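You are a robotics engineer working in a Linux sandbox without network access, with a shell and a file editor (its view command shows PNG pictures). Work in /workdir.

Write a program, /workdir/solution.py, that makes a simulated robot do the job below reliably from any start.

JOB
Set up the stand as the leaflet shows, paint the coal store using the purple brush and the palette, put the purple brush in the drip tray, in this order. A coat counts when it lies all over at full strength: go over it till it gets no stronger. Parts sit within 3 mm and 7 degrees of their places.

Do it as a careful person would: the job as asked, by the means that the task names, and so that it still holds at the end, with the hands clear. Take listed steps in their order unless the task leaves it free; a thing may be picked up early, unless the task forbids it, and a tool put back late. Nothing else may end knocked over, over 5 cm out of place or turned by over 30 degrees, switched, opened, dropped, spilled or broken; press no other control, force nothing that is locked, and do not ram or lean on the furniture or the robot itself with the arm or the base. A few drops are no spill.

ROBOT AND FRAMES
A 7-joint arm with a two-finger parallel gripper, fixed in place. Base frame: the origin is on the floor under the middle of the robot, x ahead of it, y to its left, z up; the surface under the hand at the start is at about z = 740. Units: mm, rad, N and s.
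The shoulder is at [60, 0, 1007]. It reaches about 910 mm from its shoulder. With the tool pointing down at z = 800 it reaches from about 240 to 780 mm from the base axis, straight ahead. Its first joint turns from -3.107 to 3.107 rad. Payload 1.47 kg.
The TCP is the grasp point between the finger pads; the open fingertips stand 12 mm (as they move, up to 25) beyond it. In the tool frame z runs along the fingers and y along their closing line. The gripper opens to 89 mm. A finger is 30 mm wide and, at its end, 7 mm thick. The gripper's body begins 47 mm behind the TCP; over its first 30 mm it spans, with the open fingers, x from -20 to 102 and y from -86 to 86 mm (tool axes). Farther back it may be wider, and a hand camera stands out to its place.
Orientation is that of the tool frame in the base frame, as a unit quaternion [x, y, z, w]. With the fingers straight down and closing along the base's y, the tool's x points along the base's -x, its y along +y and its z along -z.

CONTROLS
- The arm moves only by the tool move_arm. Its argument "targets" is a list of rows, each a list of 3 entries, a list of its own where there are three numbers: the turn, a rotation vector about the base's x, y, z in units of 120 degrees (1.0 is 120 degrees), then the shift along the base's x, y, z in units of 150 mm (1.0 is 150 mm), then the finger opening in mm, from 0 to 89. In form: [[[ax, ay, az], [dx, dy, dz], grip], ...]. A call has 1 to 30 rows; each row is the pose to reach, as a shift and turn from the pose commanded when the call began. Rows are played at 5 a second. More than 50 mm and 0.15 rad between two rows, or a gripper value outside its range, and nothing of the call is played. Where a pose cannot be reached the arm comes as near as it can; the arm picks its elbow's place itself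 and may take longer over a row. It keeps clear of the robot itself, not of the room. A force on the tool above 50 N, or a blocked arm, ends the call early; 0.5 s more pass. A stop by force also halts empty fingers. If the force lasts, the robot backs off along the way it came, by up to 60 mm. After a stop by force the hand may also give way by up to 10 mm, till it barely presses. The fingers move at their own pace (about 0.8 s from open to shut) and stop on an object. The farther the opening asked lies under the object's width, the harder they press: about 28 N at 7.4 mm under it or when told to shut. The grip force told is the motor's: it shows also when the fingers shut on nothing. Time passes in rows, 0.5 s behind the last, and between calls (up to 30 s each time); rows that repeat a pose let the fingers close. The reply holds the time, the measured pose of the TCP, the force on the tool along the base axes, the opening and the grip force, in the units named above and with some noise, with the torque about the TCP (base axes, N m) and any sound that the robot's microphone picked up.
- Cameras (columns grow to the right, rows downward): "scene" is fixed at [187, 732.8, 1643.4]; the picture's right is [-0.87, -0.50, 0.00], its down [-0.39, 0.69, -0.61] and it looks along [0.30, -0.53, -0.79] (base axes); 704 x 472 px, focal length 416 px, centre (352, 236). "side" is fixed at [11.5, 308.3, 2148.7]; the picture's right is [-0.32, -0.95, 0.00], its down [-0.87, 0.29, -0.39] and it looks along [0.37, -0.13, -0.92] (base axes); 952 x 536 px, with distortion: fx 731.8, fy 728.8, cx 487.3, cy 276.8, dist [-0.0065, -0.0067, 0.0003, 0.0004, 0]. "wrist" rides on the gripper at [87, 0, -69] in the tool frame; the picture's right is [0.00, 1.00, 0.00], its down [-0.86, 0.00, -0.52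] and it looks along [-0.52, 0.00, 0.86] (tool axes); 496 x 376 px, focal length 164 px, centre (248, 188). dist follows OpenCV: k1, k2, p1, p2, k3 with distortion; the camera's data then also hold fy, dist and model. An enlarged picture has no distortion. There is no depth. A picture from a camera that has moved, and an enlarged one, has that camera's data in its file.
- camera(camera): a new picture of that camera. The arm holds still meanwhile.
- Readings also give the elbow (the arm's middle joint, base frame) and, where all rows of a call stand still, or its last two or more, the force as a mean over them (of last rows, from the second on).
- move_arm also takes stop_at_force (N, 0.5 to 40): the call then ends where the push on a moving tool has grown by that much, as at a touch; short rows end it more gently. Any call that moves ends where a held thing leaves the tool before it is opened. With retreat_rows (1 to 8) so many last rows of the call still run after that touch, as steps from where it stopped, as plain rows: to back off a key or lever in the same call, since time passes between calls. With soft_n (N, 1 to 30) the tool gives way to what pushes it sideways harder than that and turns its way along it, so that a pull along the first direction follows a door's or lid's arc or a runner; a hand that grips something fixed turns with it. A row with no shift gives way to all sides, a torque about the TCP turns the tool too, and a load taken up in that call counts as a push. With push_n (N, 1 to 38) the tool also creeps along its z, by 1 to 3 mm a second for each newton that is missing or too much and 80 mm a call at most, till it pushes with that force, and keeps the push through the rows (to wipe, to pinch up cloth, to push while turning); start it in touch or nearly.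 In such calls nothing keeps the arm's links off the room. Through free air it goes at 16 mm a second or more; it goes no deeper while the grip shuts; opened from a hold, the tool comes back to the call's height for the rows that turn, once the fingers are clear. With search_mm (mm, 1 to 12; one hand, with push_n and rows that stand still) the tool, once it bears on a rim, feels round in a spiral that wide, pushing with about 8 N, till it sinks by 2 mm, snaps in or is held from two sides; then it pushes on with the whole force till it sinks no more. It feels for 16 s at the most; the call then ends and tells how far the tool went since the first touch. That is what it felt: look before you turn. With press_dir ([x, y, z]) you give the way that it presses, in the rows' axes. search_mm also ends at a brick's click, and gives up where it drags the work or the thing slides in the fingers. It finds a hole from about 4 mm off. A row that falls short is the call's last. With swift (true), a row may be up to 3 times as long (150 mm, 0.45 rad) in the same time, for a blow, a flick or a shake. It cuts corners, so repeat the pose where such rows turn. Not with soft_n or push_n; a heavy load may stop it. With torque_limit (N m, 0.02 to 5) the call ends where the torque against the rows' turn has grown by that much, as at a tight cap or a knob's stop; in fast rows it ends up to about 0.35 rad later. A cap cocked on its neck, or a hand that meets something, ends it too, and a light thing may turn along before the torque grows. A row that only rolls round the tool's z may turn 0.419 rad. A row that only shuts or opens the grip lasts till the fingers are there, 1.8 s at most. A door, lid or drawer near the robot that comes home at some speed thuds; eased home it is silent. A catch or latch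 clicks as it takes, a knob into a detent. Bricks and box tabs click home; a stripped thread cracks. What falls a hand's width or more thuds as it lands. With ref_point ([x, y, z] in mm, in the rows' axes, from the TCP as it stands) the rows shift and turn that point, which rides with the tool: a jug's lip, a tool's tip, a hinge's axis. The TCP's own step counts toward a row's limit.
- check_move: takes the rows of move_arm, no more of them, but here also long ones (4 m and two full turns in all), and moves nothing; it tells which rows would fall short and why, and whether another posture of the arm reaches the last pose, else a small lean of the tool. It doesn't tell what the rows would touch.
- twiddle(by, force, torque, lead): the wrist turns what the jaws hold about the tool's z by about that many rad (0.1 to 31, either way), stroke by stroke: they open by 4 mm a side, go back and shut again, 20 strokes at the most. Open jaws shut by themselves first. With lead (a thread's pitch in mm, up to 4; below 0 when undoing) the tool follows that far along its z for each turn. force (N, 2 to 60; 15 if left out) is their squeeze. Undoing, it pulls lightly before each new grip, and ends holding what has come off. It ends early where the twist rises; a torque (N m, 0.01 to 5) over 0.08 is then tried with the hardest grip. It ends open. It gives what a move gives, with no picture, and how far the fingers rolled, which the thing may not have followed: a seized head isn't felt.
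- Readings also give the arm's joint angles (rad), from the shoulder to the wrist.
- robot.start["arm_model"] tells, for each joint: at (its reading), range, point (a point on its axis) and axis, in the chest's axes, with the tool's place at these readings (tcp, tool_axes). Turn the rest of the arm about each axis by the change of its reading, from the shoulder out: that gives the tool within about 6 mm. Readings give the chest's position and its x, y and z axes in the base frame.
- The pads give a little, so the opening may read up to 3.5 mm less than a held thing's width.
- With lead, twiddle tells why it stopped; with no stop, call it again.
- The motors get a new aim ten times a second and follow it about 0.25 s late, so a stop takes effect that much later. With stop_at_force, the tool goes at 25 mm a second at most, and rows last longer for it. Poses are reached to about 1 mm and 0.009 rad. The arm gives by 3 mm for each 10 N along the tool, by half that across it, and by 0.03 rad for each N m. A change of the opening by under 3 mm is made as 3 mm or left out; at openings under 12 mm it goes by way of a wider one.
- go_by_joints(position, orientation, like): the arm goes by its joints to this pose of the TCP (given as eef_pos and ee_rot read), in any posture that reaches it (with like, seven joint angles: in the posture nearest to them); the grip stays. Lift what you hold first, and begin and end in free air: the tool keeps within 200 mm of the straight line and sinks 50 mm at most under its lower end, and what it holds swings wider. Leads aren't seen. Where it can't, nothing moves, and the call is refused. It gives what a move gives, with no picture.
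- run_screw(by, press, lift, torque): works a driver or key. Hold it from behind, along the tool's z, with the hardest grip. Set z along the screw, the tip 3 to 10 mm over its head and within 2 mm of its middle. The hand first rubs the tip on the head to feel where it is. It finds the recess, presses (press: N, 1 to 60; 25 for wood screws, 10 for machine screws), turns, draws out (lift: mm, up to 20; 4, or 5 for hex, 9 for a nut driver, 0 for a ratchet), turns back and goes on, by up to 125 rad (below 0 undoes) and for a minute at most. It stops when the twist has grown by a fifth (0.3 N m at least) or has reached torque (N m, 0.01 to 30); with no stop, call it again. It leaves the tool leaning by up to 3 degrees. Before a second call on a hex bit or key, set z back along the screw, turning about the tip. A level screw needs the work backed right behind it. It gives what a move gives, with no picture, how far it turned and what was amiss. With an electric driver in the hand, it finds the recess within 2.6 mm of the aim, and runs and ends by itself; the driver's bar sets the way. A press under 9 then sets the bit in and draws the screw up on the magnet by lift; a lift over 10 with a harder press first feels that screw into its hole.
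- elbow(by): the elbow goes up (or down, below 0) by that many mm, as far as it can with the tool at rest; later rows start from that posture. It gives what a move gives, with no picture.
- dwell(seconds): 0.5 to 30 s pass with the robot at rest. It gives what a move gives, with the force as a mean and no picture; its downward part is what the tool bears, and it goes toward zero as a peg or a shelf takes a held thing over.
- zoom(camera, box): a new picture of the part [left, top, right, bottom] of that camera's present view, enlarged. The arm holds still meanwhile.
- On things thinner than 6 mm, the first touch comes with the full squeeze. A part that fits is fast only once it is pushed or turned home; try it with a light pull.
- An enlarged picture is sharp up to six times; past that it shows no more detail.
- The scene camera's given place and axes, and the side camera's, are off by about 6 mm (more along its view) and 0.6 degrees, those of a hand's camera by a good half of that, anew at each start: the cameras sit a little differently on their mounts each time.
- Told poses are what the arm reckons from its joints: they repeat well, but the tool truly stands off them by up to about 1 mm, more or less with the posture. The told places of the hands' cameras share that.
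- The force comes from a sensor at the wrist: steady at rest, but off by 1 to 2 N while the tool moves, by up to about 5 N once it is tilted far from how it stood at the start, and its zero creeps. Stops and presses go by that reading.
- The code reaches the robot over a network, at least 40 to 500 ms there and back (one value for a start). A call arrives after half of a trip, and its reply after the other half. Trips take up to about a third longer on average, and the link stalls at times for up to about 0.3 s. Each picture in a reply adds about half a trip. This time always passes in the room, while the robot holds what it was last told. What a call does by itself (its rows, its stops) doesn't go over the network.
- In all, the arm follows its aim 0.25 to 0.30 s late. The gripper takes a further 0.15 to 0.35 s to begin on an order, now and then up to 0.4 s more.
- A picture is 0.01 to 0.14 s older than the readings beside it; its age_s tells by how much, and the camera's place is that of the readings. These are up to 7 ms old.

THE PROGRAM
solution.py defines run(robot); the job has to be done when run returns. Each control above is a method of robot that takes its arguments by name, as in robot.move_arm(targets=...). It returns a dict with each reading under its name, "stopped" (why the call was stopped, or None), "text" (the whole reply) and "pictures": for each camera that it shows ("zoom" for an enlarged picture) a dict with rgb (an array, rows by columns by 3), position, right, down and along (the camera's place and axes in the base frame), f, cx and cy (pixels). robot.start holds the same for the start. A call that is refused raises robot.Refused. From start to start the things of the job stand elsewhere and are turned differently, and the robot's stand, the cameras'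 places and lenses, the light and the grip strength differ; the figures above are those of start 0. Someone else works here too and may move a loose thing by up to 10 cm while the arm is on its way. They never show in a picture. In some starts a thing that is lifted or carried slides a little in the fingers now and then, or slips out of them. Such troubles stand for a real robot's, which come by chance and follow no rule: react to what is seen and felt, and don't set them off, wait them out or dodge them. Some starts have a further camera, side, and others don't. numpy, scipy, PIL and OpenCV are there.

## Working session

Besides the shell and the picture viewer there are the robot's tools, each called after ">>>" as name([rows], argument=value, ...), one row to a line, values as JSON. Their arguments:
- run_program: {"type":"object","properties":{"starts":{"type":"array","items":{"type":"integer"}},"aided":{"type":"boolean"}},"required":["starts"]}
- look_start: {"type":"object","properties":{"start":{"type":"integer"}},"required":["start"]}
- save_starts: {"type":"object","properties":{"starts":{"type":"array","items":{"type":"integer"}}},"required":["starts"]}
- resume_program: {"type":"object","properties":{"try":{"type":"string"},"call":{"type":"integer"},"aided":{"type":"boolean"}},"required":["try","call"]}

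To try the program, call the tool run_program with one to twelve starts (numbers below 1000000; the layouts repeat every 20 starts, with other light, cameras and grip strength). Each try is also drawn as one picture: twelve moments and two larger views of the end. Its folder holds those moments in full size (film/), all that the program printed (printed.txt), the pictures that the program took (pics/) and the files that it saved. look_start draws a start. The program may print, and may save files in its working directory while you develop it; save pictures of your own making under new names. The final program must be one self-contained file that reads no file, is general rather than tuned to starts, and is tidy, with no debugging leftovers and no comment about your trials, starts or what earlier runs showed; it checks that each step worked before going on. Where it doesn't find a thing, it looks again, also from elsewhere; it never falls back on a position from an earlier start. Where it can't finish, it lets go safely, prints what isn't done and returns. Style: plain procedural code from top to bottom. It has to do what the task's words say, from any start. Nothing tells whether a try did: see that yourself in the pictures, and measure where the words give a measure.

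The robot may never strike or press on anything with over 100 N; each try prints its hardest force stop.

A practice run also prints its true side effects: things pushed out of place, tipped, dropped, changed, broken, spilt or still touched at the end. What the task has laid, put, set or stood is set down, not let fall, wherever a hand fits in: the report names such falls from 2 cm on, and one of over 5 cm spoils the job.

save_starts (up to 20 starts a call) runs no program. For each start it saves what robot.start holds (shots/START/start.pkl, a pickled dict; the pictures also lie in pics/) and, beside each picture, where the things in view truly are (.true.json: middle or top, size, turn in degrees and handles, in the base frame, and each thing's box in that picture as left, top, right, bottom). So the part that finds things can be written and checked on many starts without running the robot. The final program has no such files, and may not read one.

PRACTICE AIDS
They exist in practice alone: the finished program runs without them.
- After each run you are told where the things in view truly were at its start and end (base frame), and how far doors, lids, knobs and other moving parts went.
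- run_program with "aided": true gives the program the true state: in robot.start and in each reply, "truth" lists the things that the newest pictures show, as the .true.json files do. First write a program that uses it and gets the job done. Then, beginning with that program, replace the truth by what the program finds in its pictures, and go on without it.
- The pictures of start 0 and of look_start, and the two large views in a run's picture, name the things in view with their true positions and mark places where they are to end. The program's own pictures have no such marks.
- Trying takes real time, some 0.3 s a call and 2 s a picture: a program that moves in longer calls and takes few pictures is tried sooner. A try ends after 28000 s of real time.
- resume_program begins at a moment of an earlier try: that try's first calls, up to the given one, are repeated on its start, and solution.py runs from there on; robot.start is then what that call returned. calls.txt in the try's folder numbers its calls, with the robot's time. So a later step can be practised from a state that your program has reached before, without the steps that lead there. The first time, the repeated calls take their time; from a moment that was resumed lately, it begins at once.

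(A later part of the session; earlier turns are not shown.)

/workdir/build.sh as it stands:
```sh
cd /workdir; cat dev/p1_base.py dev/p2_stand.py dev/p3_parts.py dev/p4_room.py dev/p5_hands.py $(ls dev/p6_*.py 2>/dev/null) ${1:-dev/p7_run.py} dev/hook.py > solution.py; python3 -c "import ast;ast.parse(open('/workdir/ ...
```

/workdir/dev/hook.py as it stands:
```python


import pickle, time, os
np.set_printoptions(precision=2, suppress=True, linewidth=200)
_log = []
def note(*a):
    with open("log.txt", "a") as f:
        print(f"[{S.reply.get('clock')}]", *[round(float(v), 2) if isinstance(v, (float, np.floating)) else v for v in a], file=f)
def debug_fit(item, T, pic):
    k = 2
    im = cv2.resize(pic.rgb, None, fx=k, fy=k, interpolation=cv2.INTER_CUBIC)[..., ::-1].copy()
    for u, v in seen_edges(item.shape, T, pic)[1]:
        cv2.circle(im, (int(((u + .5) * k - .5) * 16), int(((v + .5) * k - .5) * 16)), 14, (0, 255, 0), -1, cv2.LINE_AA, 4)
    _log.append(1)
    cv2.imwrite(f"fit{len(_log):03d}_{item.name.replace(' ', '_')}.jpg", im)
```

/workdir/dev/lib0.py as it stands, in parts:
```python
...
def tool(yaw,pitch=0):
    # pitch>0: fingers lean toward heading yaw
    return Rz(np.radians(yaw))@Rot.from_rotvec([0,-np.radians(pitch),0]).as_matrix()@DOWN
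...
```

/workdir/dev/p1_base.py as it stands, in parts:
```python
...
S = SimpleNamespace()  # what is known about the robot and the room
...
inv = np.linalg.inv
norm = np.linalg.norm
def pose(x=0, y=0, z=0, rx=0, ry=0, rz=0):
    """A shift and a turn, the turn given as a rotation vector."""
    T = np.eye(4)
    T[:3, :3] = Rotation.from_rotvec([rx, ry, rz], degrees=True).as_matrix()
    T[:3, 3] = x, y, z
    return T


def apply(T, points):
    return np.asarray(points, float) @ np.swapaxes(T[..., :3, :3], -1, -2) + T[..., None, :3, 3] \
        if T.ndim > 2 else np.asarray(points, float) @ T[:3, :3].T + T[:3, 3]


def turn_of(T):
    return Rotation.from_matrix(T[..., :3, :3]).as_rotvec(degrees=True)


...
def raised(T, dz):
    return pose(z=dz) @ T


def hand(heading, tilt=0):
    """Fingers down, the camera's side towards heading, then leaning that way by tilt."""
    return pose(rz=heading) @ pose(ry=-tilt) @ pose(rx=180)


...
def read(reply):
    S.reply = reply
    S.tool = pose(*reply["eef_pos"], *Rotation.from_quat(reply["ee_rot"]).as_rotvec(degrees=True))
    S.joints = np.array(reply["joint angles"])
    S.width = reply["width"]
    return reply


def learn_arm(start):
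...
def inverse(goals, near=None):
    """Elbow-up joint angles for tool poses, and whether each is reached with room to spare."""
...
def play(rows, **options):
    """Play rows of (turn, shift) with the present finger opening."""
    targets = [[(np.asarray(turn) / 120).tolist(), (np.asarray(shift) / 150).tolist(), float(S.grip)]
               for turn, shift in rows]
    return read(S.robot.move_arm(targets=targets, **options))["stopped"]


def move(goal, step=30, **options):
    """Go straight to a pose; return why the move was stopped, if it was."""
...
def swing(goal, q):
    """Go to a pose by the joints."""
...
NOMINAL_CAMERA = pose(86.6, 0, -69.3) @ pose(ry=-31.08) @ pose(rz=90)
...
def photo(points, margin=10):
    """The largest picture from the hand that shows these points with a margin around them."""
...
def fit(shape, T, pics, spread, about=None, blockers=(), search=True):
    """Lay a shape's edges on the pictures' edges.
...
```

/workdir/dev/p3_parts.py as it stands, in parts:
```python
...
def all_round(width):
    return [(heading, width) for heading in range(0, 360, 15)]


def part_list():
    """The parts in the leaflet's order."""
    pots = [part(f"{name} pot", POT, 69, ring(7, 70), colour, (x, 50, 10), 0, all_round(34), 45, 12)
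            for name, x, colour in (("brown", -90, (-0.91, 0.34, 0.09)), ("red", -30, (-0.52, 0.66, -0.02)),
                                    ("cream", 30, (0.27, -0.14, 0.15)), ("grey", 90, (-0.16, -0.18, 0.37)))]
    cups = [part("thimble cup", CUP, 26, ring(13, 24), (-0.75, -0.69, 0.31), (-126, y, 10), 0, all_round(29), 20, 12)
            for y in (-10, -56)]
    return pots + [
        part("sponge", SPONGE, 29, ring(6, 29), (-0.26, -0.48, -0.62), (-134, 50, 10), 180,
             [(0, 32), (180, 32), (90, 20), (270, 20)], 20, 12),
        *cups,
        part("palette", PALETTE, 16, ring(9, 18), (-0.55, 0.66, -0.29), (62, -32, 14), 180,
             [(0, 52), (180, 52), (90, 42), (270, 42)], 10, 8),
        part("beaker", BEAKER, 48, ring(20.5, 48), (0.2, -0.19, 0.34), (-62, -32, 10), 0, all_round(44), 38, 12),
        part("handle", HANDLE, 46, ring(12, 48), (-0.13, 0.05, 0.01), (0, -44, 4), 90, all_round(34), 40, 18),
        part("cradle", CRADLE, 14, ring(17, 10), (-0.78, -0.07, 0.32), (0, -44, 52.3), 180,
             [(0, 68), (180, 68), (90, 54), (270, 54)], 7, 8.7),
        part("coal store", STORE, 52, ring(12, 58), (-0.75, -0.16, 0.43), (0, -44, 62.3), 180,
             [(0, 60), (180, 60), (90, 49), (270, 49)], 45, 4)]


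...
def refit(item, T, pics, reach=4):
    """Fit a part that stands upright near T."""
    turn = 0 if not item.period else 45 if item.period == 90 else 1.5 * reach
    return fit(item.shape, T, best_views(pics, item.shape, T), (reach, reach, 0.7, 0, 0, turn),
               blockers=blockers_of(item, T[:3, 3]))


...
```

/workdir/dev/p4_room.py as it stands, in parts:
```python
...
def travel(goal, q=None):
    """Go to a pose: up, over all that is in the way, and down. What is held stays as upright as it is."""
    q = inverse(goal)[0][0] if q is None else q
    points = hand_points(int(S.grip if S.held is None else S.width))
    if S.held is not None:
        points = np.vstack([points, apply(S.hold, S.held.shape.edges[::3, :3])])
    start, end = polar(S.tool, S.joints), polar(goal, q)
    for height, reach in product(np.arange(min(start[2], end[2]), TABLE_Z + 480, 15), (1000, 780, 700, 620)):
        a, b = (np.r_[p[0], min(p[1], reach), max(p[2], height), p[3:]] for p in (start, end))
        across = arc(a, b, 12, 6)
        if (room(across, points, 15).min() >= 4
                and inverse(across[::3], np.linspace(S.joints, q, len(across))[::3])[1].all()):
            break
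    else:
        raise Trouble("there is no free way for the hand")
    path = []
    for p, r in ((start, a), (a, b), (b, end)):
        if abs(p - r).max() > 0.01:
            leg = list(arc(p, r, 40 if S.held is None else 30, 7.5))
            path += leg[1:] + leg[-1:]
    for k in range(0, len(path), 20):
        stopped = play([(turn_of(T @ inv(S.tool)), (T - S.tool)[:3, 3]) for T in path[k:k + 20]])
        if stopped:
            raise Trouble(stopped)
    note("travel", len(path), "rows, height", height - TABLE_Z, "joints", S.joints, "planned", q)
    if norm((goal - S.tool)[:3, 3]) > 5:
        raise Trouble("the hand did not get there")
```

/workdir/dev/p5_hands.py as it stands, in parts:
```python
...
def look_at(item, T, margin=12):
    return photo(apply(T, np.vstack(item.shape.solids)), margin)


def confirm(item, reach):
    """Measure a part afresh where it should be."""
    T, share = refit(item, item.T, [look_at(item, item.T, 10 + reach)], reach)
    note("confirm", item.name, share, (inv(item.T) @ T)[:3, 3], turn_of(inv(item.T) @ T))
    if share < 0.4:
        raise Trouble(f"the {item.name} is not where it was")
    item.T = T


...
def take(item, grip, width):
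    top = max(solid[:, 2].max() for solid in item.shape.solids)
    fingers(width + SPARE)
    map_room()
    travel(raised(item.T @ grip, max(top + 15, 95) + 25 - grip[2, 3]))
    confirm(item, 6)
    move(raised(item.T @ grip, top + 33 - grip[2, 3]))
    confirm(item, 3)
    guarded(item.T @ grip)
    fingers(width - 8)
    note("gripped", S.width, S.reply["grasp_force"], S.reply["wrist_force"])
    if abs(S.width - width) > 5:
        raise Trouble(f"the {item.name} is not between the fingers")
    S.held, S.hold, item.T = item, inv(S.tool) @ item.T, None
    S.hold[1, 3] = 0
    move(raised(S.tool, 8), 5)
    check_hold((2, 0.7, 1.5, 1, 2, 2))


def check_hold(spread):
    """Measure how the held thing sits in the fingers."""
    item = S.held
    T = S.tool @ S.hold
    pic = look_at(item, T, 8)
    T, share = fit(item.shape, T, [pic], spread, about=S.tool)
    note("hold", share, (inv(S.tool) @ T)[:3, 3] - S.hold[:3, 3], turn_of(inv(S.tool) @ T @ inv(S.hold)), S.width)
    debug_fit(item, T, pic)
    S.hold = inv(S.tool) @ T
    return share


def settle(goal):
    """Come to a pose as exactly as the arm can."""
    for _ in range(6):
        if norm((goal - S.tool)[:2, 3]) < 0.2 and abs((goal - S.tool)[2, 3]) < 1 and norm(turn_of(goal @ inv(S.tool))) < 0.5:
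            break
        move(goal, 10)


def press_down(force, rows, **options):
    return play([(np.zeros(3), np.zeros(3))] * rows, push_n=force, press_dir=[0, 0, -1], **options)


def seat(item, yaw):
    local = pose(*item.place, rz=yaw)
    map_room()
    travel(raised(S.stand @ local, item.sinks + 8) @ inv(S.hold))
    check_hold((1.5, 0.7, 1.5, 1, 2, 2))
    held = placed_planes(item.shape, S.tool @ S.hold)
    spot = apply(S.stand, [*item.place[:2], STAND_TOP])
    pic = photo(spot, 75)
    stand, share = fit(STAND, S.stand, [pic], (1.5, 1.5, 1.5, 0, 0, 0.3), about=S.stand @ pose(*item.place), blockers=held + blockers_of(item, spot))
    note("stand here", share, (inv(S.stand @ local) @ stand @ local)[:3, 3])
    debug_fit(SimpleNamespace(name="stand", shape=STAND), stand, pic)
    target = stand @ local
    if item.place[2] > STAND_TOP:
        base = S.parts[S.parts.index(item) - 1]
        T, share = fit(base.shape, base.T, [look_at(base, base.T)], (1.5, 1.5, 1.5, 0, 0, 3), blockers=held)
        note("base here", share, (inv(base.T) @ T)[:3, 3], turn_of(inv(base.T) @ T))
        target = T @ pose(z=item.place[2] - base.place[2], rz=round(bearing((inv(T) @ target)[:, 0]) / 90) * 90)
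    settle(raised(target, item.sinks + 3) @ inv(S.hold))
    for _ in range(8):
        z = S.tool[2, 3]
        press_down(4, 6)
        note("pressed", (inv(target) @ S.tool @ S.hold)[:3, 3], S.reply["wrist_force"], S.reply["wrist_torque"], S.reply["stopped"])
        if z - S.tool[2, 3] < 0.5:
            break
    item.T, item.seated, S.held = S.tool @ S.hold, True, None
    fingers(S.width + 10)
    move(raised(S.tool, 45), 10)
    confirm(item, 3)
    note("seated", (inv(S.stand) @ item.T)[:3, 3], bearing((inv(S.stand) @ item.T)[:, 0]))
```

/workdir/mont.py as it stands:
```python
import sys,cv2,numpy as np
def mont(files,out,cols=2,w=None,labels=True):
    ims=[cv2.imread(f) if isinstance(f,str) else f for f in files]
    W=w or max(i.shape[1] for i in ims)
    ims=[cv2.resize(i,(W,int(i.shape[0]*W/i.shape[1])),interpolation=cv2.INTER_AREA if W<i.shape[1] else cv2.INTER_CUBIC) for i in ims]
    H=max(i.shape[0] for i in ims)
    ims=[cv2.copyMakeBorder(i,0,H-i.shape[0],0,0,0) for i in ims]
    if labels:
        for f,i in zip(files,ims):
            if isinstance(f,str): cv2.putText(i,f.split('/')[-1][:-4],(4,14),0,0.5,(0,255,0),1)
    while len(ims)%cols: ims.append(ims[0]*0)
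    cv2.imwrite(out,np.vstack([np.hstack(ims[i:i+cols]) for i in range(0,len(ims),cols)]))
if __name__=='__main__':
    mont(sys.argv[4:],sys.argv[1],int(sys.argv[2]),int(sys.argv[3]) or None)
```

View /workdir/pics/a.png

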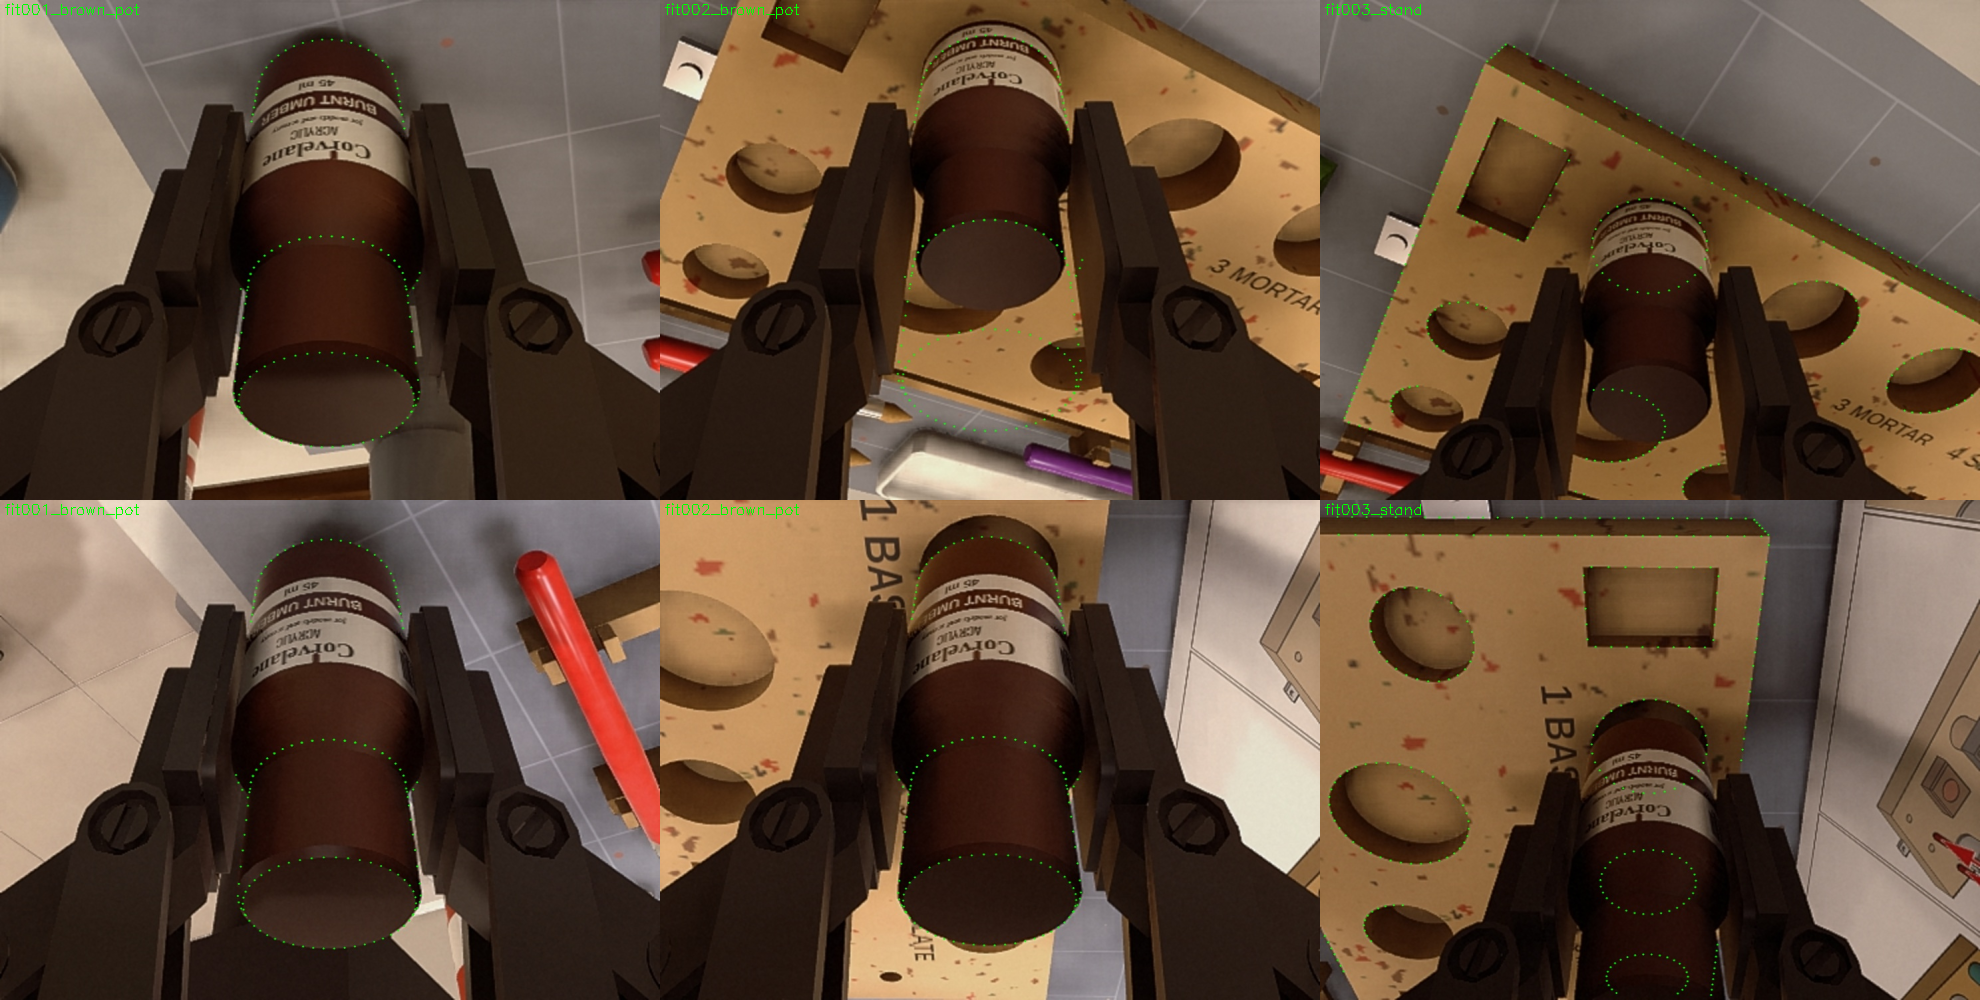

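```bash
cd /workdir && python3 - <<'E'
p='dev/p5_hands.py'; s=open(p).read()
a=s.index('def check_hold'); b=s.index('def settle')
s=s[:a]+'''def check_hold():
    """Measure how the held thing sits in the fingers: it may have slid down in them."""
    item = S.held
    T = S.tool @ S.hold
    corners = apply(T, np.vstack(item.shape.solids))
    pic = photo(np.vstack([corners, corners - [0, 0, 20]]), 6)
    fits = [fit(item.shape, raised(T, -slide), [pic], (2.5, 0.7, 3, 1, 4 + slide / 3, 2), about=S.tool) for slide in range(0, 30, 5)]
    T, share = max(fits, key=lambda found: found[1] - 0.002 * norm((found[0] - T)[:3, 3]))
    note("hold", np.array([f[1] for f in fits]), (inv(S.tool) @ T)[:3, 3] - S.hold[:3, 3], turn_of(inv(S.tool) @ T @ inv(S.hold)), S.width)
    debug_fit(item, T, pic)
    S.hold = inv(S.tool) @ T
    return share


'''+s[b:]
s=s.replace('check_hold((2, 0.7, 1.5, 1, 2, 2))','check_hold()')
s=s.replace('''    travel(raised(S.stand @ local, item.sinks + 8) @ inv(S.hold))
    check_hold((1.5, 0.7, 1.5, 1, 2, 2))
''','''    travel(raised(S.stand @ local, item.sinks + 30) @ inv(S.hold))
    check_hold()
    move(raised(S.stand @ local, item.sinks + 8) @ inv(S.hold), 10)
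    check_hold()
''')
s=s.replace('''        move(goal, 10)


def press''','''        move(goal, 10)
        note("  settle", (S.tool - goal)[:3, 3], turn_of(S.tool @ inv(goal)))


def press''')
s=s.replace('''    for _ in range(8):
        z = S.tool[2, 3]
        press_down(4, 6)''','''    for force in (4, 4, 8, 8, 12):
        z = S.tool[2, 3]
        press_down(force, 8)''').replace('''        if z - S.tool[2, 3] < 0.5:
            break
''','')
s=s.replace('''    item.T, item.seated, S.held = S.tool @ S.hold, True, None''','''    item.T, item.seated, S.held = target @ pose(z=(inv(target) @ S.tool @ S.hold)[2, 3] + 3), True, None''')
s=s.replace('''    T, share = refit(item, item.T, [look_at(item, item.T, 10 + reach)], reach)
''','''    pic = look_at(item, item.T, 10 + reach)
    T, share = refit(item, item.T, [pic], reach)
    debug_fit(item, T, pic)
''').replace('if share < 0.4:','if share < 0.25:')
open(p,'w').write(s)
p='dev/p4_room.py'; s=open(p).read()
s=s.replace("points = np.vstack([points, apply(S.hold, S.held.shape.edges[::3, :3])])","load = S.held.shape.edges[::3, :3]\n        points = np.vstack([points, apply(S.hold, load), apply(inv(S.tool) @ raised(S.tool @ S.hold, -15), load)])")
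open(p,'w').write(s)
p='dev/p3_parts.py'; s=open(p).read()
s=s.replace("(x, 50, 10), 0, all_round(34), 45, 12)","(x, 50, 8), 0, all_round(34), 42, 14)")
open(p,'w').write(s)
p='dev/hook.py'; s=open(p).read()
s+='''    tr = [t for t in S.reply.get("truth", [])]
    pickle.dump(dict(name=item.name, T=T, pic=SimpleNamespace(**{k: v for k, v in vars(pic).items() if k != "clear"}), stand=S.stand, held=S.held is item, width=S.width, truth=tr), open(f"fit{len(_log):03d}.pkl", "wb"))
'''
s=s.replace("    _log.append(1)\n","    _log.append(1)\n    note('   fit picture', len(_log))\n")
open(p,'w').write(s)
E
sh build.sh
cat > lg.sh <<'E'
grep -v -E "candidate|calibration|fit picture|leaflet" /workdir/runs/$1/log.txt | tail -n +3
E
```

```text
(no output)
```

>>> run_program(starts=[12,2], aided=true)

```text
start 12: the program ran to its end; ended at 303 s after 174 calls; force stops 0; side effects: ps sponge is still touched; picture: runs/013_start12/film.png
truly, at the start (base frame, mm): stubby brown paint pot middle [285.0, 454.0, 775.0], turned 169.0 degrees; stubby red paint pot middle [277.0, 328.0, 775.0], turned -80.0 degrees; stubby cream paint pot middle [463.0, 487.0, 775.0], turned -147.0 degrees; stubby grey paint pot middle [363.0, 543.0, 775.0], turned 83.0 degrees; thimble cup middle [554.0, 70.0, 753.0], turned -120.0 degrees; thimble cup middle [366.0, 54.0, 753.0], turned -1.0 degrees; brush washing beaker middle [502.0, 559.0, 764.0], turned 87.0 degrees; dabbing sponge middle [300.0, 544.0, 755.0], turned 72.0 degrees; wooden painting handle middle [292.0, -19.0, 768.0], turned 168.0 degrees; model cradle middle [476.0, -40.0, 747.0], turned 164.0 degrees; coal store middle [651.0, -18.0, 774.0], turned 158.0 degrees; palette middle [395.0, -38.0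, 749.0], turned -101.0 degrees; red round brush middle [332.0, 372.0, 756.0], turned 1.0 degrees; red round brush middle [374.0, 372.0, 756.0], turned 1.0 degrees; purple brush middle [374.0, 166.0, 756.0], turned 1.0 degrees; drip tray top [290.0, 189.0, 744.0], turned -94.0 degrees
truly, at the end (base frame, mm): stubby brown paint pot middle [542.0, 356.0, 783.0], turned 153.0 degrees; stubby red paint pot middle [542.0, 296.0, 783.0], turned -35.0 degrees; stubby cream paint pot middle [542.0, 235.0, 783.0], turned -118.0 degrees; stubby grey paint pot middle [542.0, 175.0, 783.0], turned 143.0 degrees; thimble cup middle [554.0, 70.0, 753.0], turned -120.0 degrees; thimble cup middle [366.0, 54.0, 753.0], turned -1.0 degrees; brush washing beaker middle [502.0, 559.0, 764.0], turned 87.0 degrees; dabbing sponge middle [300.0, 545.0, 755.0], turned 72.0 degrees; wooden painting handle middle [292.0, -19.0, 768.0], turned 168.0 degrees; model cradle middle [476.0, -40.0, 747.0], turned 164.0 degrees; coal store middle [651.0, -18.0, 774.0], turned 158.0 degrees; palette middle [395.0, -38.0, 749.0], turned -101.0 degrees; red round brush middle [332.0, 372.0, 756.0], turned 1.0 degrees; red round brush middle [374.0, 372.0, 756.0], turned 1.0 degrees; purple brush middle [374.0, 166.0, 756.0], turned 1.0 degrees; drip tray top [290.0, 189.0, 744.0], turned -94.0 degrees

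start 2: the program ran to its end; ended at 285 s after 169 calls; force stops 0; side effects: ps sponge is still touched; picture: runs/013_start2/film.png
truly, at the start (base frame, mm): stubby brown paint pot middle [81.0, 481.0, 775.0], turned 65.0 degrees; stubby red paint pot middle [46.0, 420.0, 775.0], turned -116.0 degrees; stubby cream paint pot middle [207.0, 517.0, 775.0], turned 138.0 degrees; stubby grey paint pot middle [356.0, 568.0, 775.0], turned 35.0 degrees; thimble cup middle [463.0, 82.0, 753.0], turned -43.0 degrees; thimble cup middle [488.0, -12.0, 753.0], turned -146.0 degrees; brush washing beaker middle [159.0, 442.0, 764.0], turned 148.0 degrees; dabbing sponge middle [306.0, 647.0, 755.0], turned 4.0 degrees; wooden painting handle middle [507.0, 162.0, 768.0], turned -33.0 degrees; model cradle middle [630.0, 193.0, 747.0], turned 38.0 degrees; coal store middle [752.0, 287.0, 774.0], turned -127.0 degrees; palette middle [539.0, 93.0, 749.0], turned -63.0 degrees; red round brush middle [219.0, 321.0, 756.0], turned 46.0 degrees; red round brush middle [249.0, 351.0, 756.0], turned 46.0 degrees; purple brush middle [395.0, 205.0, 756.0], turned 46.0 degrees; drip tray top [340.0, 173.0, 744.0], turned -40.0 degrees
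truly, at the end (base frame, mm): stubby brown paint pot middle [379.0, 458.0, 783.0], turned 34.0 degrees; stubby red paint pot middle [422.0, 416.0, 783.0], turned -87.0 degrees; stubby cream paint pot middle [465.0, 373.0, 783.0], turned 34.0 degrees; stubby grey paint pot middle [508.0, 330.0, 783.0], turned -100.0 degrees; thimble cup middle [463.0, 82.0, 753.0], turned -43.0 degrees; thimble cup middle [488.0, -12.0, 753.0], turned -146.0 degrees; brush washing beaker middle [159.0, 442.0, 764.0], turned 148.0 degrees; dabbing sponge middle [307.0, 647.0, 755.0], turned 4.0 degrees; wooden painting handle middle [507.0, 162.0, 768.0], turned -33.0 degrees; model cradle middle [630.0, 193.0, 747.0], turned 38.0 degrees; coal store middle [752.0, 287.0, 774.0], turned -127.0 degrees; palette middle [539.0, 93.0, 749.0], turned -63.0 degrees; red round brush middle [219.0, 321.0, 756.0], turned 46.0 degrees; red round brush middle [249.0, 351.0, 756.0], turned 46.0 degrees; purple brush middle [395.0, 205.0, 756.0], turned 46.0 degrees; drip tray top [340.0, 173.0, 744.0], turned -40.0 degrees
```

```bash
cd /workdir; sh lg.sh 013_start12 | cut -c1-170; sh lg.sh 013_start2 | grep -E "pressed|gripped|here|seated" | cut -c1-170
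```

```text
[67.0] plan brown pot 0.57 heading 195 tilt 0 width 34 yaw 345
[91.0] travel 18 rows, height 119.9 joints [ 0.62  0.29  0.52  2.05 -0.19  0.85 -0.59] planned [ 1.11  0.25 -0.    2.05  0.    0.84 -0.72]
[91.0] confirm brown pot 0.63 [-0.27 -0.45 -0.39] [ 0.  0. -0.]
[92.8] confirm brown pot 0.62 [ 0.44  0.31 -0.21] [ 0.  0. -0.]
[99.5] gripped 34.0 27.0 [-0.1, 0.6, 0.0]
[101.0] hold [0.66 0.19 0.37 0.35 0.31 0.41] [-0.33 -0.04 -0.34] [-0.19 -0.03 -0.03] 34.0
[106.0] travel 16 rows, height 94.4 joints [ 0.37  0.59  0.33  1.65 -0.22  0.94 -0.8 ] planned [ 0.63  0.57  0.    1.64  0.    0.93 -0.94]
[106.0] hold [0.61 0.61 0.36 0.38 0.28 0.4 ] [ 0.13  0.1  -0.03] [-0.1   0.08  0.03] 34.0
[108.4] hold [0.57 0.58 0.36 0.33 0.3  0.33] [-0.06 -0.01  0.06] [ 0.02  0.06 -0.04] 34.0
[108.4] stand here 0.96 [-0.32 -0.65 -0.43]
[111.0]   settle [0.48 0.81 0.82] [ 0.04 -0.03 -0.07]
[112.2]   settle [-0.12 -0.79 -0.48] [ 0.04 -0.03 -0.07]
[113.5]   settle [-0.72  0.41  0.62] [ 0.04 -0.03 -0.07]
[114.8]   settle [ 0.78 -0.29 -0.98] [ 0.04 -0.03 -0.07]
[116.1]   settle [-0.92  0.21 -0.08] [ 0.04 -0.03 -0.07]
[117.3]   settle [ 0.68 -0.49  0.82] [ 0.04 -0.03 -0.07]
[119.8] pressed [-0.04  0.55 12.72] [-1.6, -1.5, 3.5] [-0.05, 0.08, 0.01] None
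[122.2] pressed [ 0.23  0.58 12.42] [-1.7, -1.8, 3.4] [-0.07, 0.07, 0.01] None
[124.7] pressed [ 0.37  0.41 -0.18] [-3.5, -5.0, 8.3] [-0.14, 0.14, 0.02] None
[127.2] pressed [ 0.37  0.41 -0.18] [-2.9, -4.8, 6.9] [-0.1, 0.12, 0.01] None
[129.6] pressed [ 0.35  0.51 -0.18] [-4.6, -5.8, 9.9] [-0.16, 0.14, 0.01] None
[134.0] confirm brown pot 0.35 [-2.88 -0.4  -0.86] [0. 0. 0.]
[134.0] seated [-93.36  49.82   9.53] -15.01
[134.0] plan red pot 0.51 heading 120 tilt 0 width 34 yaw 45
[140.9] travel 15 rows, height 132.6 joints [ 0.56 -0.1   0.43  2.48  0.06  0.75  0.42] planned [ 0.98 -0.09 -0.    2.48  0.    0.75  0.46]
[140.9] confirm red pot 0.64 [-0.57 -0.99 -0.29] [ 0.  0. -0.]
[142.8] confirm red pot 0.63 [ 0.17 -0.11 -0.2 ] [ 0.  0. -0.]
[149.3] gripped 34.0 26.9 [0.4, -0.1, 0.0]
[150.7] hold [0.63 0.27 0.37 0.35 0.35 0.26] [-0.57 -0.12  0.01] [-0.09  0.13 -0.06] 34.0
[155.7] travel 16 rows, height 94.3 joints [ 0.27  0.49  0.32  1.81 -0.19  0.87 -0.63] planned [ 0.55  0.47  0.    1.81  0.    0.86 -0.77]
[155.7] hold [0.66 0.64 0.31 0.35 0.34 0.33] [ 0.01  0.07 -0.02] [ 0.   -0.02 -0.  ] 34.0
[158.1] hold [0.67 0.59 0.34 0.38 0.25 0.31] [0.08 0.11 0.02] [-0.13  0.12 -0.03] 34.0
[158.1] stand here 0.97 [-0.89 -0.08 -0.28]
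[160.7]   settle [ 0.3  -0.21 -0.  ] [-0.06 -0.31 -0.27]
[162.1]   settle [ 0.    0.59 -0.3 ] [-0.04 -0.15 -0.27]
[163.4]   settle [-0.3  -0.61  0.8 ] [-0.04 -0.15 -0.27]
[164.6]   settle [ 0.    0.49 -0.7 ] [-0.04 -0.15 -0.27]
[165.9]   settle [ 0.6  -0.61 -0.  ] [-0.04 -0.15 -0.27]
[167.1]   settle [ 0.    0.69 -0.1 ] [-0.04 -0.15 -0.27]
[169.6] pressed [ 0.04 -0.53  4.1 ] [0.8, -2.6, -0.2] [-0.04, -0.02, 0.01] None
[172.0] pressed [ 0.11 -0.46 -0.3 ] [0.0, -3.0, 2.3] [-0.1, 0.05, 0.02] None
[174.5] pressed [ 0.27 -0.24 -0.4 ] [-2.1, -5.1, 7.5] [-0.05, 0.12, 0.04] None
[176.9] pressed [ 0.41 -0.09 -0.4 ] [-1.5, -4.6, 7.4] [-0.11, 0.15, 0.04] None
[179.4] pressed [ 0.47 -0.11 -0.4 ] [-4.2, -6.1, 11.4] [-0.11, 0.16, 0.04] None
[184.1] confirm red pot 0.32 [-1.42  2.49 -0.77] [0. 0. 0.]
[184.1] seated [-33.34  50.08   9.55] 44.98
[184.1] plan cream pot 0.49 heading 135 tilt 0 width 34 yaw 30
[190.2] travel 12 rows, height 132.5 joints [ 0.67  0.67  0.28  1.43 -0.2   1.07  0.19] planned [ 0.88  0.65 -0.    1.43 -0.    1.06  0.09]
[190.2] confirm cream pot 0.65 [-0.64 -0.89 -0.2 ] [ 0.  0. -0.]
[192.1] confirm cream pot 0.67 [ 0.11 -0.12 -0.3 ] [ 0.  0. -0.]
[198.9] gripped 33.2 28.0 [0.1, 0.1, -0.1]
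[200.5] hold [0.61 0.62 0.42 0.41 0.36 0.32] [-0.97  0.04  0.12] [-0.25  0.14  0.02] 33.2
[206.9] travel 20 rows, height 154.5 joints [ 0.19  0.4   0.29  1.93 -0.14  0.84 -0.75] planned [ 0.45  0.38  0.    1.94  0.01  0.82 -0.86]
[206.9] hold [0.55 0.32 0.42 0.41 0.42 0.47] [-0.08 -0.12  0.72] [0.16 2.46 0.  ] 33.2
[209.4] hold [0.57 0.58 0.29 0.4  0.35 0.41] [0.02 0.06 0.11] [-0.14  0.2   0.04] 33.2
[209.4] stand here 1.0 [-0.74 -0.01 -0.27]
[212.0]   settle [-0.65  0.32 -0.13] [-0.05 -0.17 -0.05]
[213.3]   settle [ 0.45 -0.28 -0.83] [-0.05 -0.17 -0.05]
[214.6]   settle [0.15 0.52 0.47] [-0.05 -0.17 -0.05]
[215.9]   settle [-0.45 -0.88  0.27] [-0.05 -0.17 -0.05]
[217.1]   settle [-0.15  0.62 -0.23] [-0.05 -0.17 -0.05]
[218.4]   settle [ 0.45 -0.48 -0.23] [-0.05 -0.17 -0.05]
[220.8] pressed [ 1.04  0.24 12.77] [-1.5, -2.0, 3.6] [-0.06, 0.08, -0.01] None
[223.3] pressed [ 0.94  0.06 12.57] [-1.4, -2.8, 4.2] [-0.08, 0.01, -0.02] None
[225.8] pressed [ 1.07 -0.21 12.27] [-4.5, -4.4, 8.6] [-0.15, 0.15, -0.01] None
[228.2] pressed [ 1.32 -0.58 12.17] [-3.9, -4.3, 7.0] [-0.13, 0.11, -0.01] None
[230.7] pressed [ 0.87 -1.18 -0.44] [-7.5, -6.4, 12.7] [-0.02, 0.2, 0.02] None
[235.0] confirm cream pot 0.34 [-1.55  0.73 -0.9 ] [ 0.  0. -0.]
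[235.0] seated [27.66 49.47  9.4 ] 30.01
[235.0] plan grey pot 0.58 heading 105 tilt 0 width 34 yaw 60
[241.8] travel 13 rows, height 119.1 joints [ 0.89  0.62  0.23  1.5  -0.15  1.03  0.88] planned [ 1.06  0.61 -0.    1.5  -0.    1.03  0.8 ]
[241.8] confirm grey pot 0.68 [-1.13 -1.02 -0.27] [ 0.  0. -0.]
[243.5] confirm grey pot 0.62 [ 0.01 -0.22  0.05] [ 0.  0. -0.]
[249.9] gripped 34.0 27.3 [0.2, -0.4, 0.2]
[251.4] hold [0.53 0.47 0.36 0.3  0.33 0.4 ] [ 1.25  0.08 -0.39] [-0.11  0.84 -0.1 ] 34.0
[259.9] travel 26 rows, height 153.7 joints [ 0.15  0.33  0.21  2.02 -0.11  0.81 -0.89] planned [ 0.35  0.32 -0.    2.03 -0.01  0.8  -0.96]
[259.9] hold [0.65 0.64 0.42 0.41 0.36 0.42] [-1.76 -0.08  1.13] [ 0.14  1.83 -0.05] 34.0
[262.3] hold [0.56 0.56 0.33 0.43 0.32 0.33] [ 0.03 -0.    0.02] [-0.05  0.07 -0.02] 34.0
[262.3] stand here 0.98 [-0.88  0.15 -0.17]
[264.9]   settle [-0.34  0.01  0.25] [0.11 0.1  0.11]
[266.2]   settle [ 0.36 -0.29 -0.25] [0.11 0.1  0.11]
[267.5]   settle [ 0.36 -0.29 -0.45] [0.11 0.1  0.11]
[268.8]   settle [-0.04  0.61  0.45] [0.11 0.1  0.11]
[270.1]   settle [-0.24  0.31  0.15] [0.11 0.1  0.11]
[271.3]   settle [ 0.16 -0.79 -0.45] [0.11 0.1  0.11]
[273.8] pressed [-0.17 -0.92  2.65] [0.8, -1.6, -0.3] [-0.1, 0.06, 0.0] None
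[276.3] pressed [ 0.37 -1.07 -0.45] [-0.7, -2.8, 4.2] [-0.07, 0.09, 0.01] None
[278.7] pressed [ 0.42 -0.91 -0.55] [-3.1, -3.6, 7.9] [-0.03, 0.08, 0.03] None
[281.1] pressed [ 0.46 -1.02 -0.55] [-3.0, -3.6, 8.2] [-0.04, 0.1, 0.02] None
[283.6] pressed [ 0.55 -0.94 -0.65] [-5.0, -4.4, 12.1] [-0.01, 0.15, 0.04] None
[288.2] confirm grey pot 0.39 [-0.63  1.69 -1.1 ] [0. 0. 0.]
[288.2] seated [87.65 49.61  9.08] 60.0
[288.2] plan sponge 1.95 heading 0 tilt 0 width 32 yaw 180
[295.4] travel 16 rows, height 119.0 joints [ 0.83  0.55  0.39  1.65 -0.25  0.99  0.03] planned [ 1.15  0.52 -0.    1.65 -0.    0.97 -0.13]
[295.4] confirm sponge 0.82 [ 1.05  1.56 -0.01] [ 0.    0.   -0.86]
[297.7] confirm sponge 0.84 [-0.29 -0.14 -0.52] [ 0.    0.   -0.04]
[302.4] gripped 26.0 5.5 [0.3, 0.4, 1.2]
[302.4] TROUBLE the sponge is not between the fingers
[91.8] gripped 34.1 19.8 [0.0, -0.1, 0.3]
[102.2] stand here 0.98 [-0.29 -0.27 -0.37]
[106.8] pressed [ 0.02 -0.04 12.83] [-1.6, -1.8, 3.7] [-0.02, -0.03, 0.0] None
[109.1] pressed [ 0.03 -0.26 12.74] [-2.1, -2.8, 3.2] [-0.06, 0.0, 0.0] None
[111.5] pressed [ 0.03 -0.31 12.53] [-3.6, -5.5, 8.7] [-0.09, 0.05, 0.0] None
[113.9] pressed [ 0.17 -0.5  12.44] [-3.3, -4.7, 6.9] [-0.08, 0.02, 0.0] None
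[116.2] pressed [ 0.1  -0.43 12.33] [-5.0, -7.4, 12.3] [-0.12, 0.05, 0.0] None
[120.4] seated [-90.71  49.31  23.13] -30.03
[135.1] gripped 34.1 19.5 [-0.1, -0.4, 0.3]
[146.5] stand here 0.97 [-0.55  0.   -0.07]
[156.9] pressed [ 0.73 -0.62  6.88] [2.0, -1.6, 0.1] [-0.02, -0.06, 0.01] None
[159.3] pressed [ 0.69 -0.61 -0.22] [2.0, -1.9, 0.2] [0.01, -0.04, 0.0] None
[161.7] pressed [ 0.92 -0.37 -0.52] [0.0, -4.8, 7.5] [-0.06, 0.12, 0.02] None
[164.2] pressed [ 1.02 -0.35 -0.52] [-0.2, -4.9, 7.7] [-0.05, 0.12, 0.01] None
[166.5] pressed [ 1.09 -0.23 -0.52] [-1.2, -6.6, 11.4] [-0.06, 0.17, 0.02] None
[170.7] seated [-32.28  50.31   9.81] 29.96
[184.8] gripped 34.1 19.5 [0.1, -0.1, 0.2]
[196.3] stand here 0.99 [-0.1  -0.72  0.16]
[206.8] pressed [ 0.36 -0.98  7.15] [-2.3, 0.2, 0.4] [0.11, 0.11, 0.01] None
[209.1] pressed [ 0.35 -1.21  0.55] [-2.4, 0.6, 0.3] [0.07, 0.09, 0.02] None
[211.5] pressed [ 0.25 -1.45 -0.96] [-5.4, -2.1, 7.6] [-0.06, 0.06, -0.02] None
[213.9] pressed [ 0.16 -1.62 -0.96] [-5.3, -1.9, 7.5] [-0.02, 0.06, -0.01] None
[216.3] pressed [ 0.08 -1.9  -1.25] [-7.1, -1.7, 10.5] [-0.06, 0.09, 0.0] None
[220.4] seated [30.39 51.23  9.08] -105.03
[237.3] gripped 33.5 19.8 [-0.1, -0.5, 0.5]
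[249.3] stand here 0.91 [ 0.47 -0.77 -0.41]
[254.0] pressed [ 0.01 -0.32  5.89] [-1.8, 1.3, 0.3] [0.09, 0.09, -0.01] None
[256.4] pressed [-0.29 -0.52 -0.31] [-3.7, 0.1, 4.0] [0.02, 0.09, -0.03] None
[258.7] pressed [-0.37 -0.49 -0.41] [-3.0, -0.2, 6.6] [0.01, 0.13, -0.02] None
[261.1] pressed [-0.37 -0.49 -0.41] [-3.6, -0.6, 8.2] [-0.03, 0.17, -0.01] None
[263.4] pressed [-0.37 -0.59 -0.41] [-5.3, -1.7, 11.8] [-0.05, 0.21, -0.02] None
[268.0] seated [91.4  50.51  9.2 ] -134.98
[285.3] gripped 26.5 5.6 [0.1, 0.1, 2.2]
```

```bash
cd /workdir && python3 - <<'E'
import pickle,glob,numpy as np
for f in sorted(glob.glob('runs/013_start12/fit*.pkl'))[:7]:
    d=pickle.load(open(f,'rb')); print(f[-10:],d['name'],d['T'][:3,3].round(2),[ {k:t[k] for k in t if k!='box'} for t in d['truth'] if 'brown' in t['name']])
E
python3 mont.py pics/a.png 4 496 $(ls runs/013_start12/fit*.jpg | sed -n '2p;5p;7p;9p;12p;14p;16p;19p;23p;26p;29p;30p')
```

```text
fit001.pkl brown pot [284.88 453.22 739.51] [{'name': 'stubby brown paint pot', 'centre': [285.0, 454.0, 775.0], 'size': [34.0, 34.0, 70.0], 'yaw': 169.0, 'tilt': 0, 'foot_top_z': [740.0, 810.0]}]
fit002.pkl brown pot [285.19 452.78 739.3 ] [{'name': 'stubby brown paint pot', 'centre': [285.0, 454.0, 775.0], 'size': [34.0, 34.0, 70.0], 'yaw': 169.0, 'tilt': 0, 'foot_top_z': [740.0, 810.0]}]
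fit003.pkl brown pot [284.71 452.41 747.55] [{'name': 'stubby brown paint pot', 'centre': [285.0, 454.0, 783.0], 'size': [34.0, 34.0, 70.0], 'yaw': 169.0, 'tilt': 0, 'foot_top_z': [748.0, 818.0]}]
fit004.pkl brown pot [542.42 354.3  792.17] [{'name': 'stubby brown paint pot', 'centre': [543.0, 356.0, 827.0], 'size': [34.0, 34.0, 70.0], 'yaw': 154.0, 'tilt': 0, 'foot_top_z': [792.0, 863.0]}]
fit005.pkl brown pot [541.88 354.42 769.91] [{'name': 'stubby brown paint pot', 'centre': [542.0, 356.0, 805.0], 'size': [34.0, 34.0, 70.0], 'yaw': 154.0, 'tilt': 0, 'foot_top_z': [770.0, 840.0]}]
fit006.pkl stand [491.61 264.81 739.79] [{'name': 'stubby brown paint pot', 'centre': [542.0, 356.0, 805.0], 'size': [34.0, 34.0, 70.0], 'yaw': 154.0, 'tilt': 0, 'foot_top_z': [770.0, 840.0]}]
fit007.pkl brown pot [541.83 357.77 749.75] [{'name': 'stubby brown paint pot', 'centre': [542.0, 356.0, 783.0], 'size': [34.0, 34.0, 70.0], 'yaw': 153.0, 'tilt': 0, 'foot_top_z': [748.0, 818.0]}]
```

View /workdir/pics/a.png

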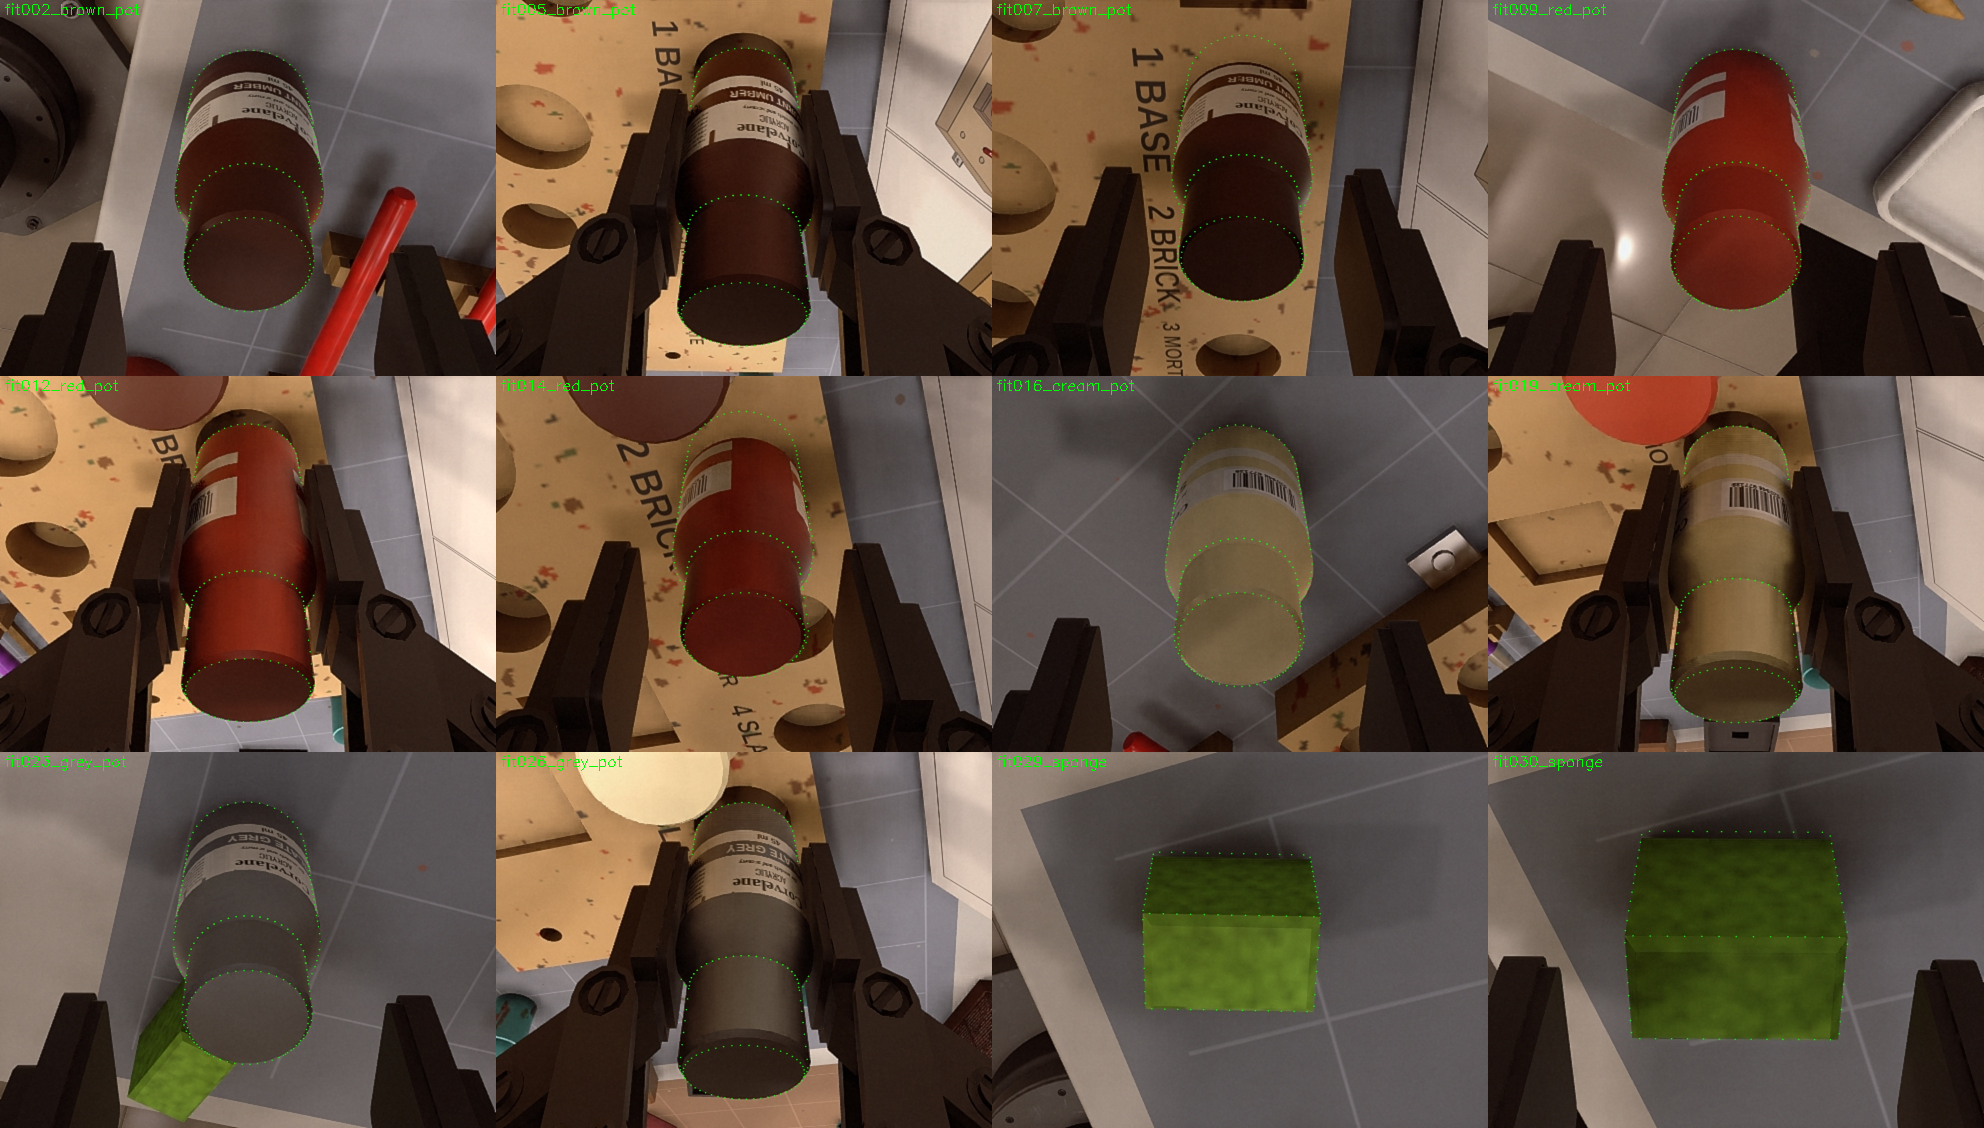

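```bash
cd /workdir && cat > dev/r_noise.py <<'E'

def run(robot):
    S.robot, S.mount, S.grip, S.held = robot, NOMINAL_CAMERA, 89, None
    read(robot.start); learn_arm(robot.start)
    goal = pose(500, 200, 950) @ hand(30); swing(goal, inverse(goal)[0][0])
    C = goal[:3, 3].copy(); Z = np.zeros(3)
    note("after swing", S.tool[:3, 3] - C)
    for size, rows in ((0.12, 2), (0.2, 2), (0.3, 2), (0.5, 2), (1, 2), (3, 2), (20, 2), (1, 8), (3, 29)):
        es = []
        for k in range(14):
            d = np.array([0, 0, size * (-1) ** k])
            play([(Z, d * min(i + 1, rows - 1) / (rows - 1)) for i in range(rows)]); C += d
            es.append(S.tool[:3, 3] - C)
        es = np.array(es); note(size, rows, "mean", es.mean(0), "sd", es.std(0), "x:", es[:, 0])
    es = []
    for k in range(10):
        play([(Z, Z)] * 3, push_n=3, press_dir=[0, 0, -1]); es.append(S.tool[:3, 3] - C)
    note("creep", np.array(es).T)
    es = []
    for k in range(10):
        play([(Z, np.array([0, 0, 3.]))] * 2); es.append(S.tool[:3, 3] - C)
    note("up", np.array(es).T)
    es = []
    for k in range(8):
        play([(Z, np.array([0, 0, -2.5 * i])) for i in range(1, 5)], stop_at_force=5); es.append(S.tool[:3, 3] - C)
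    note("guarded", np.array(es).T)
E
sh build.sh dev/r_noise.py
```

```text
(no output)
```

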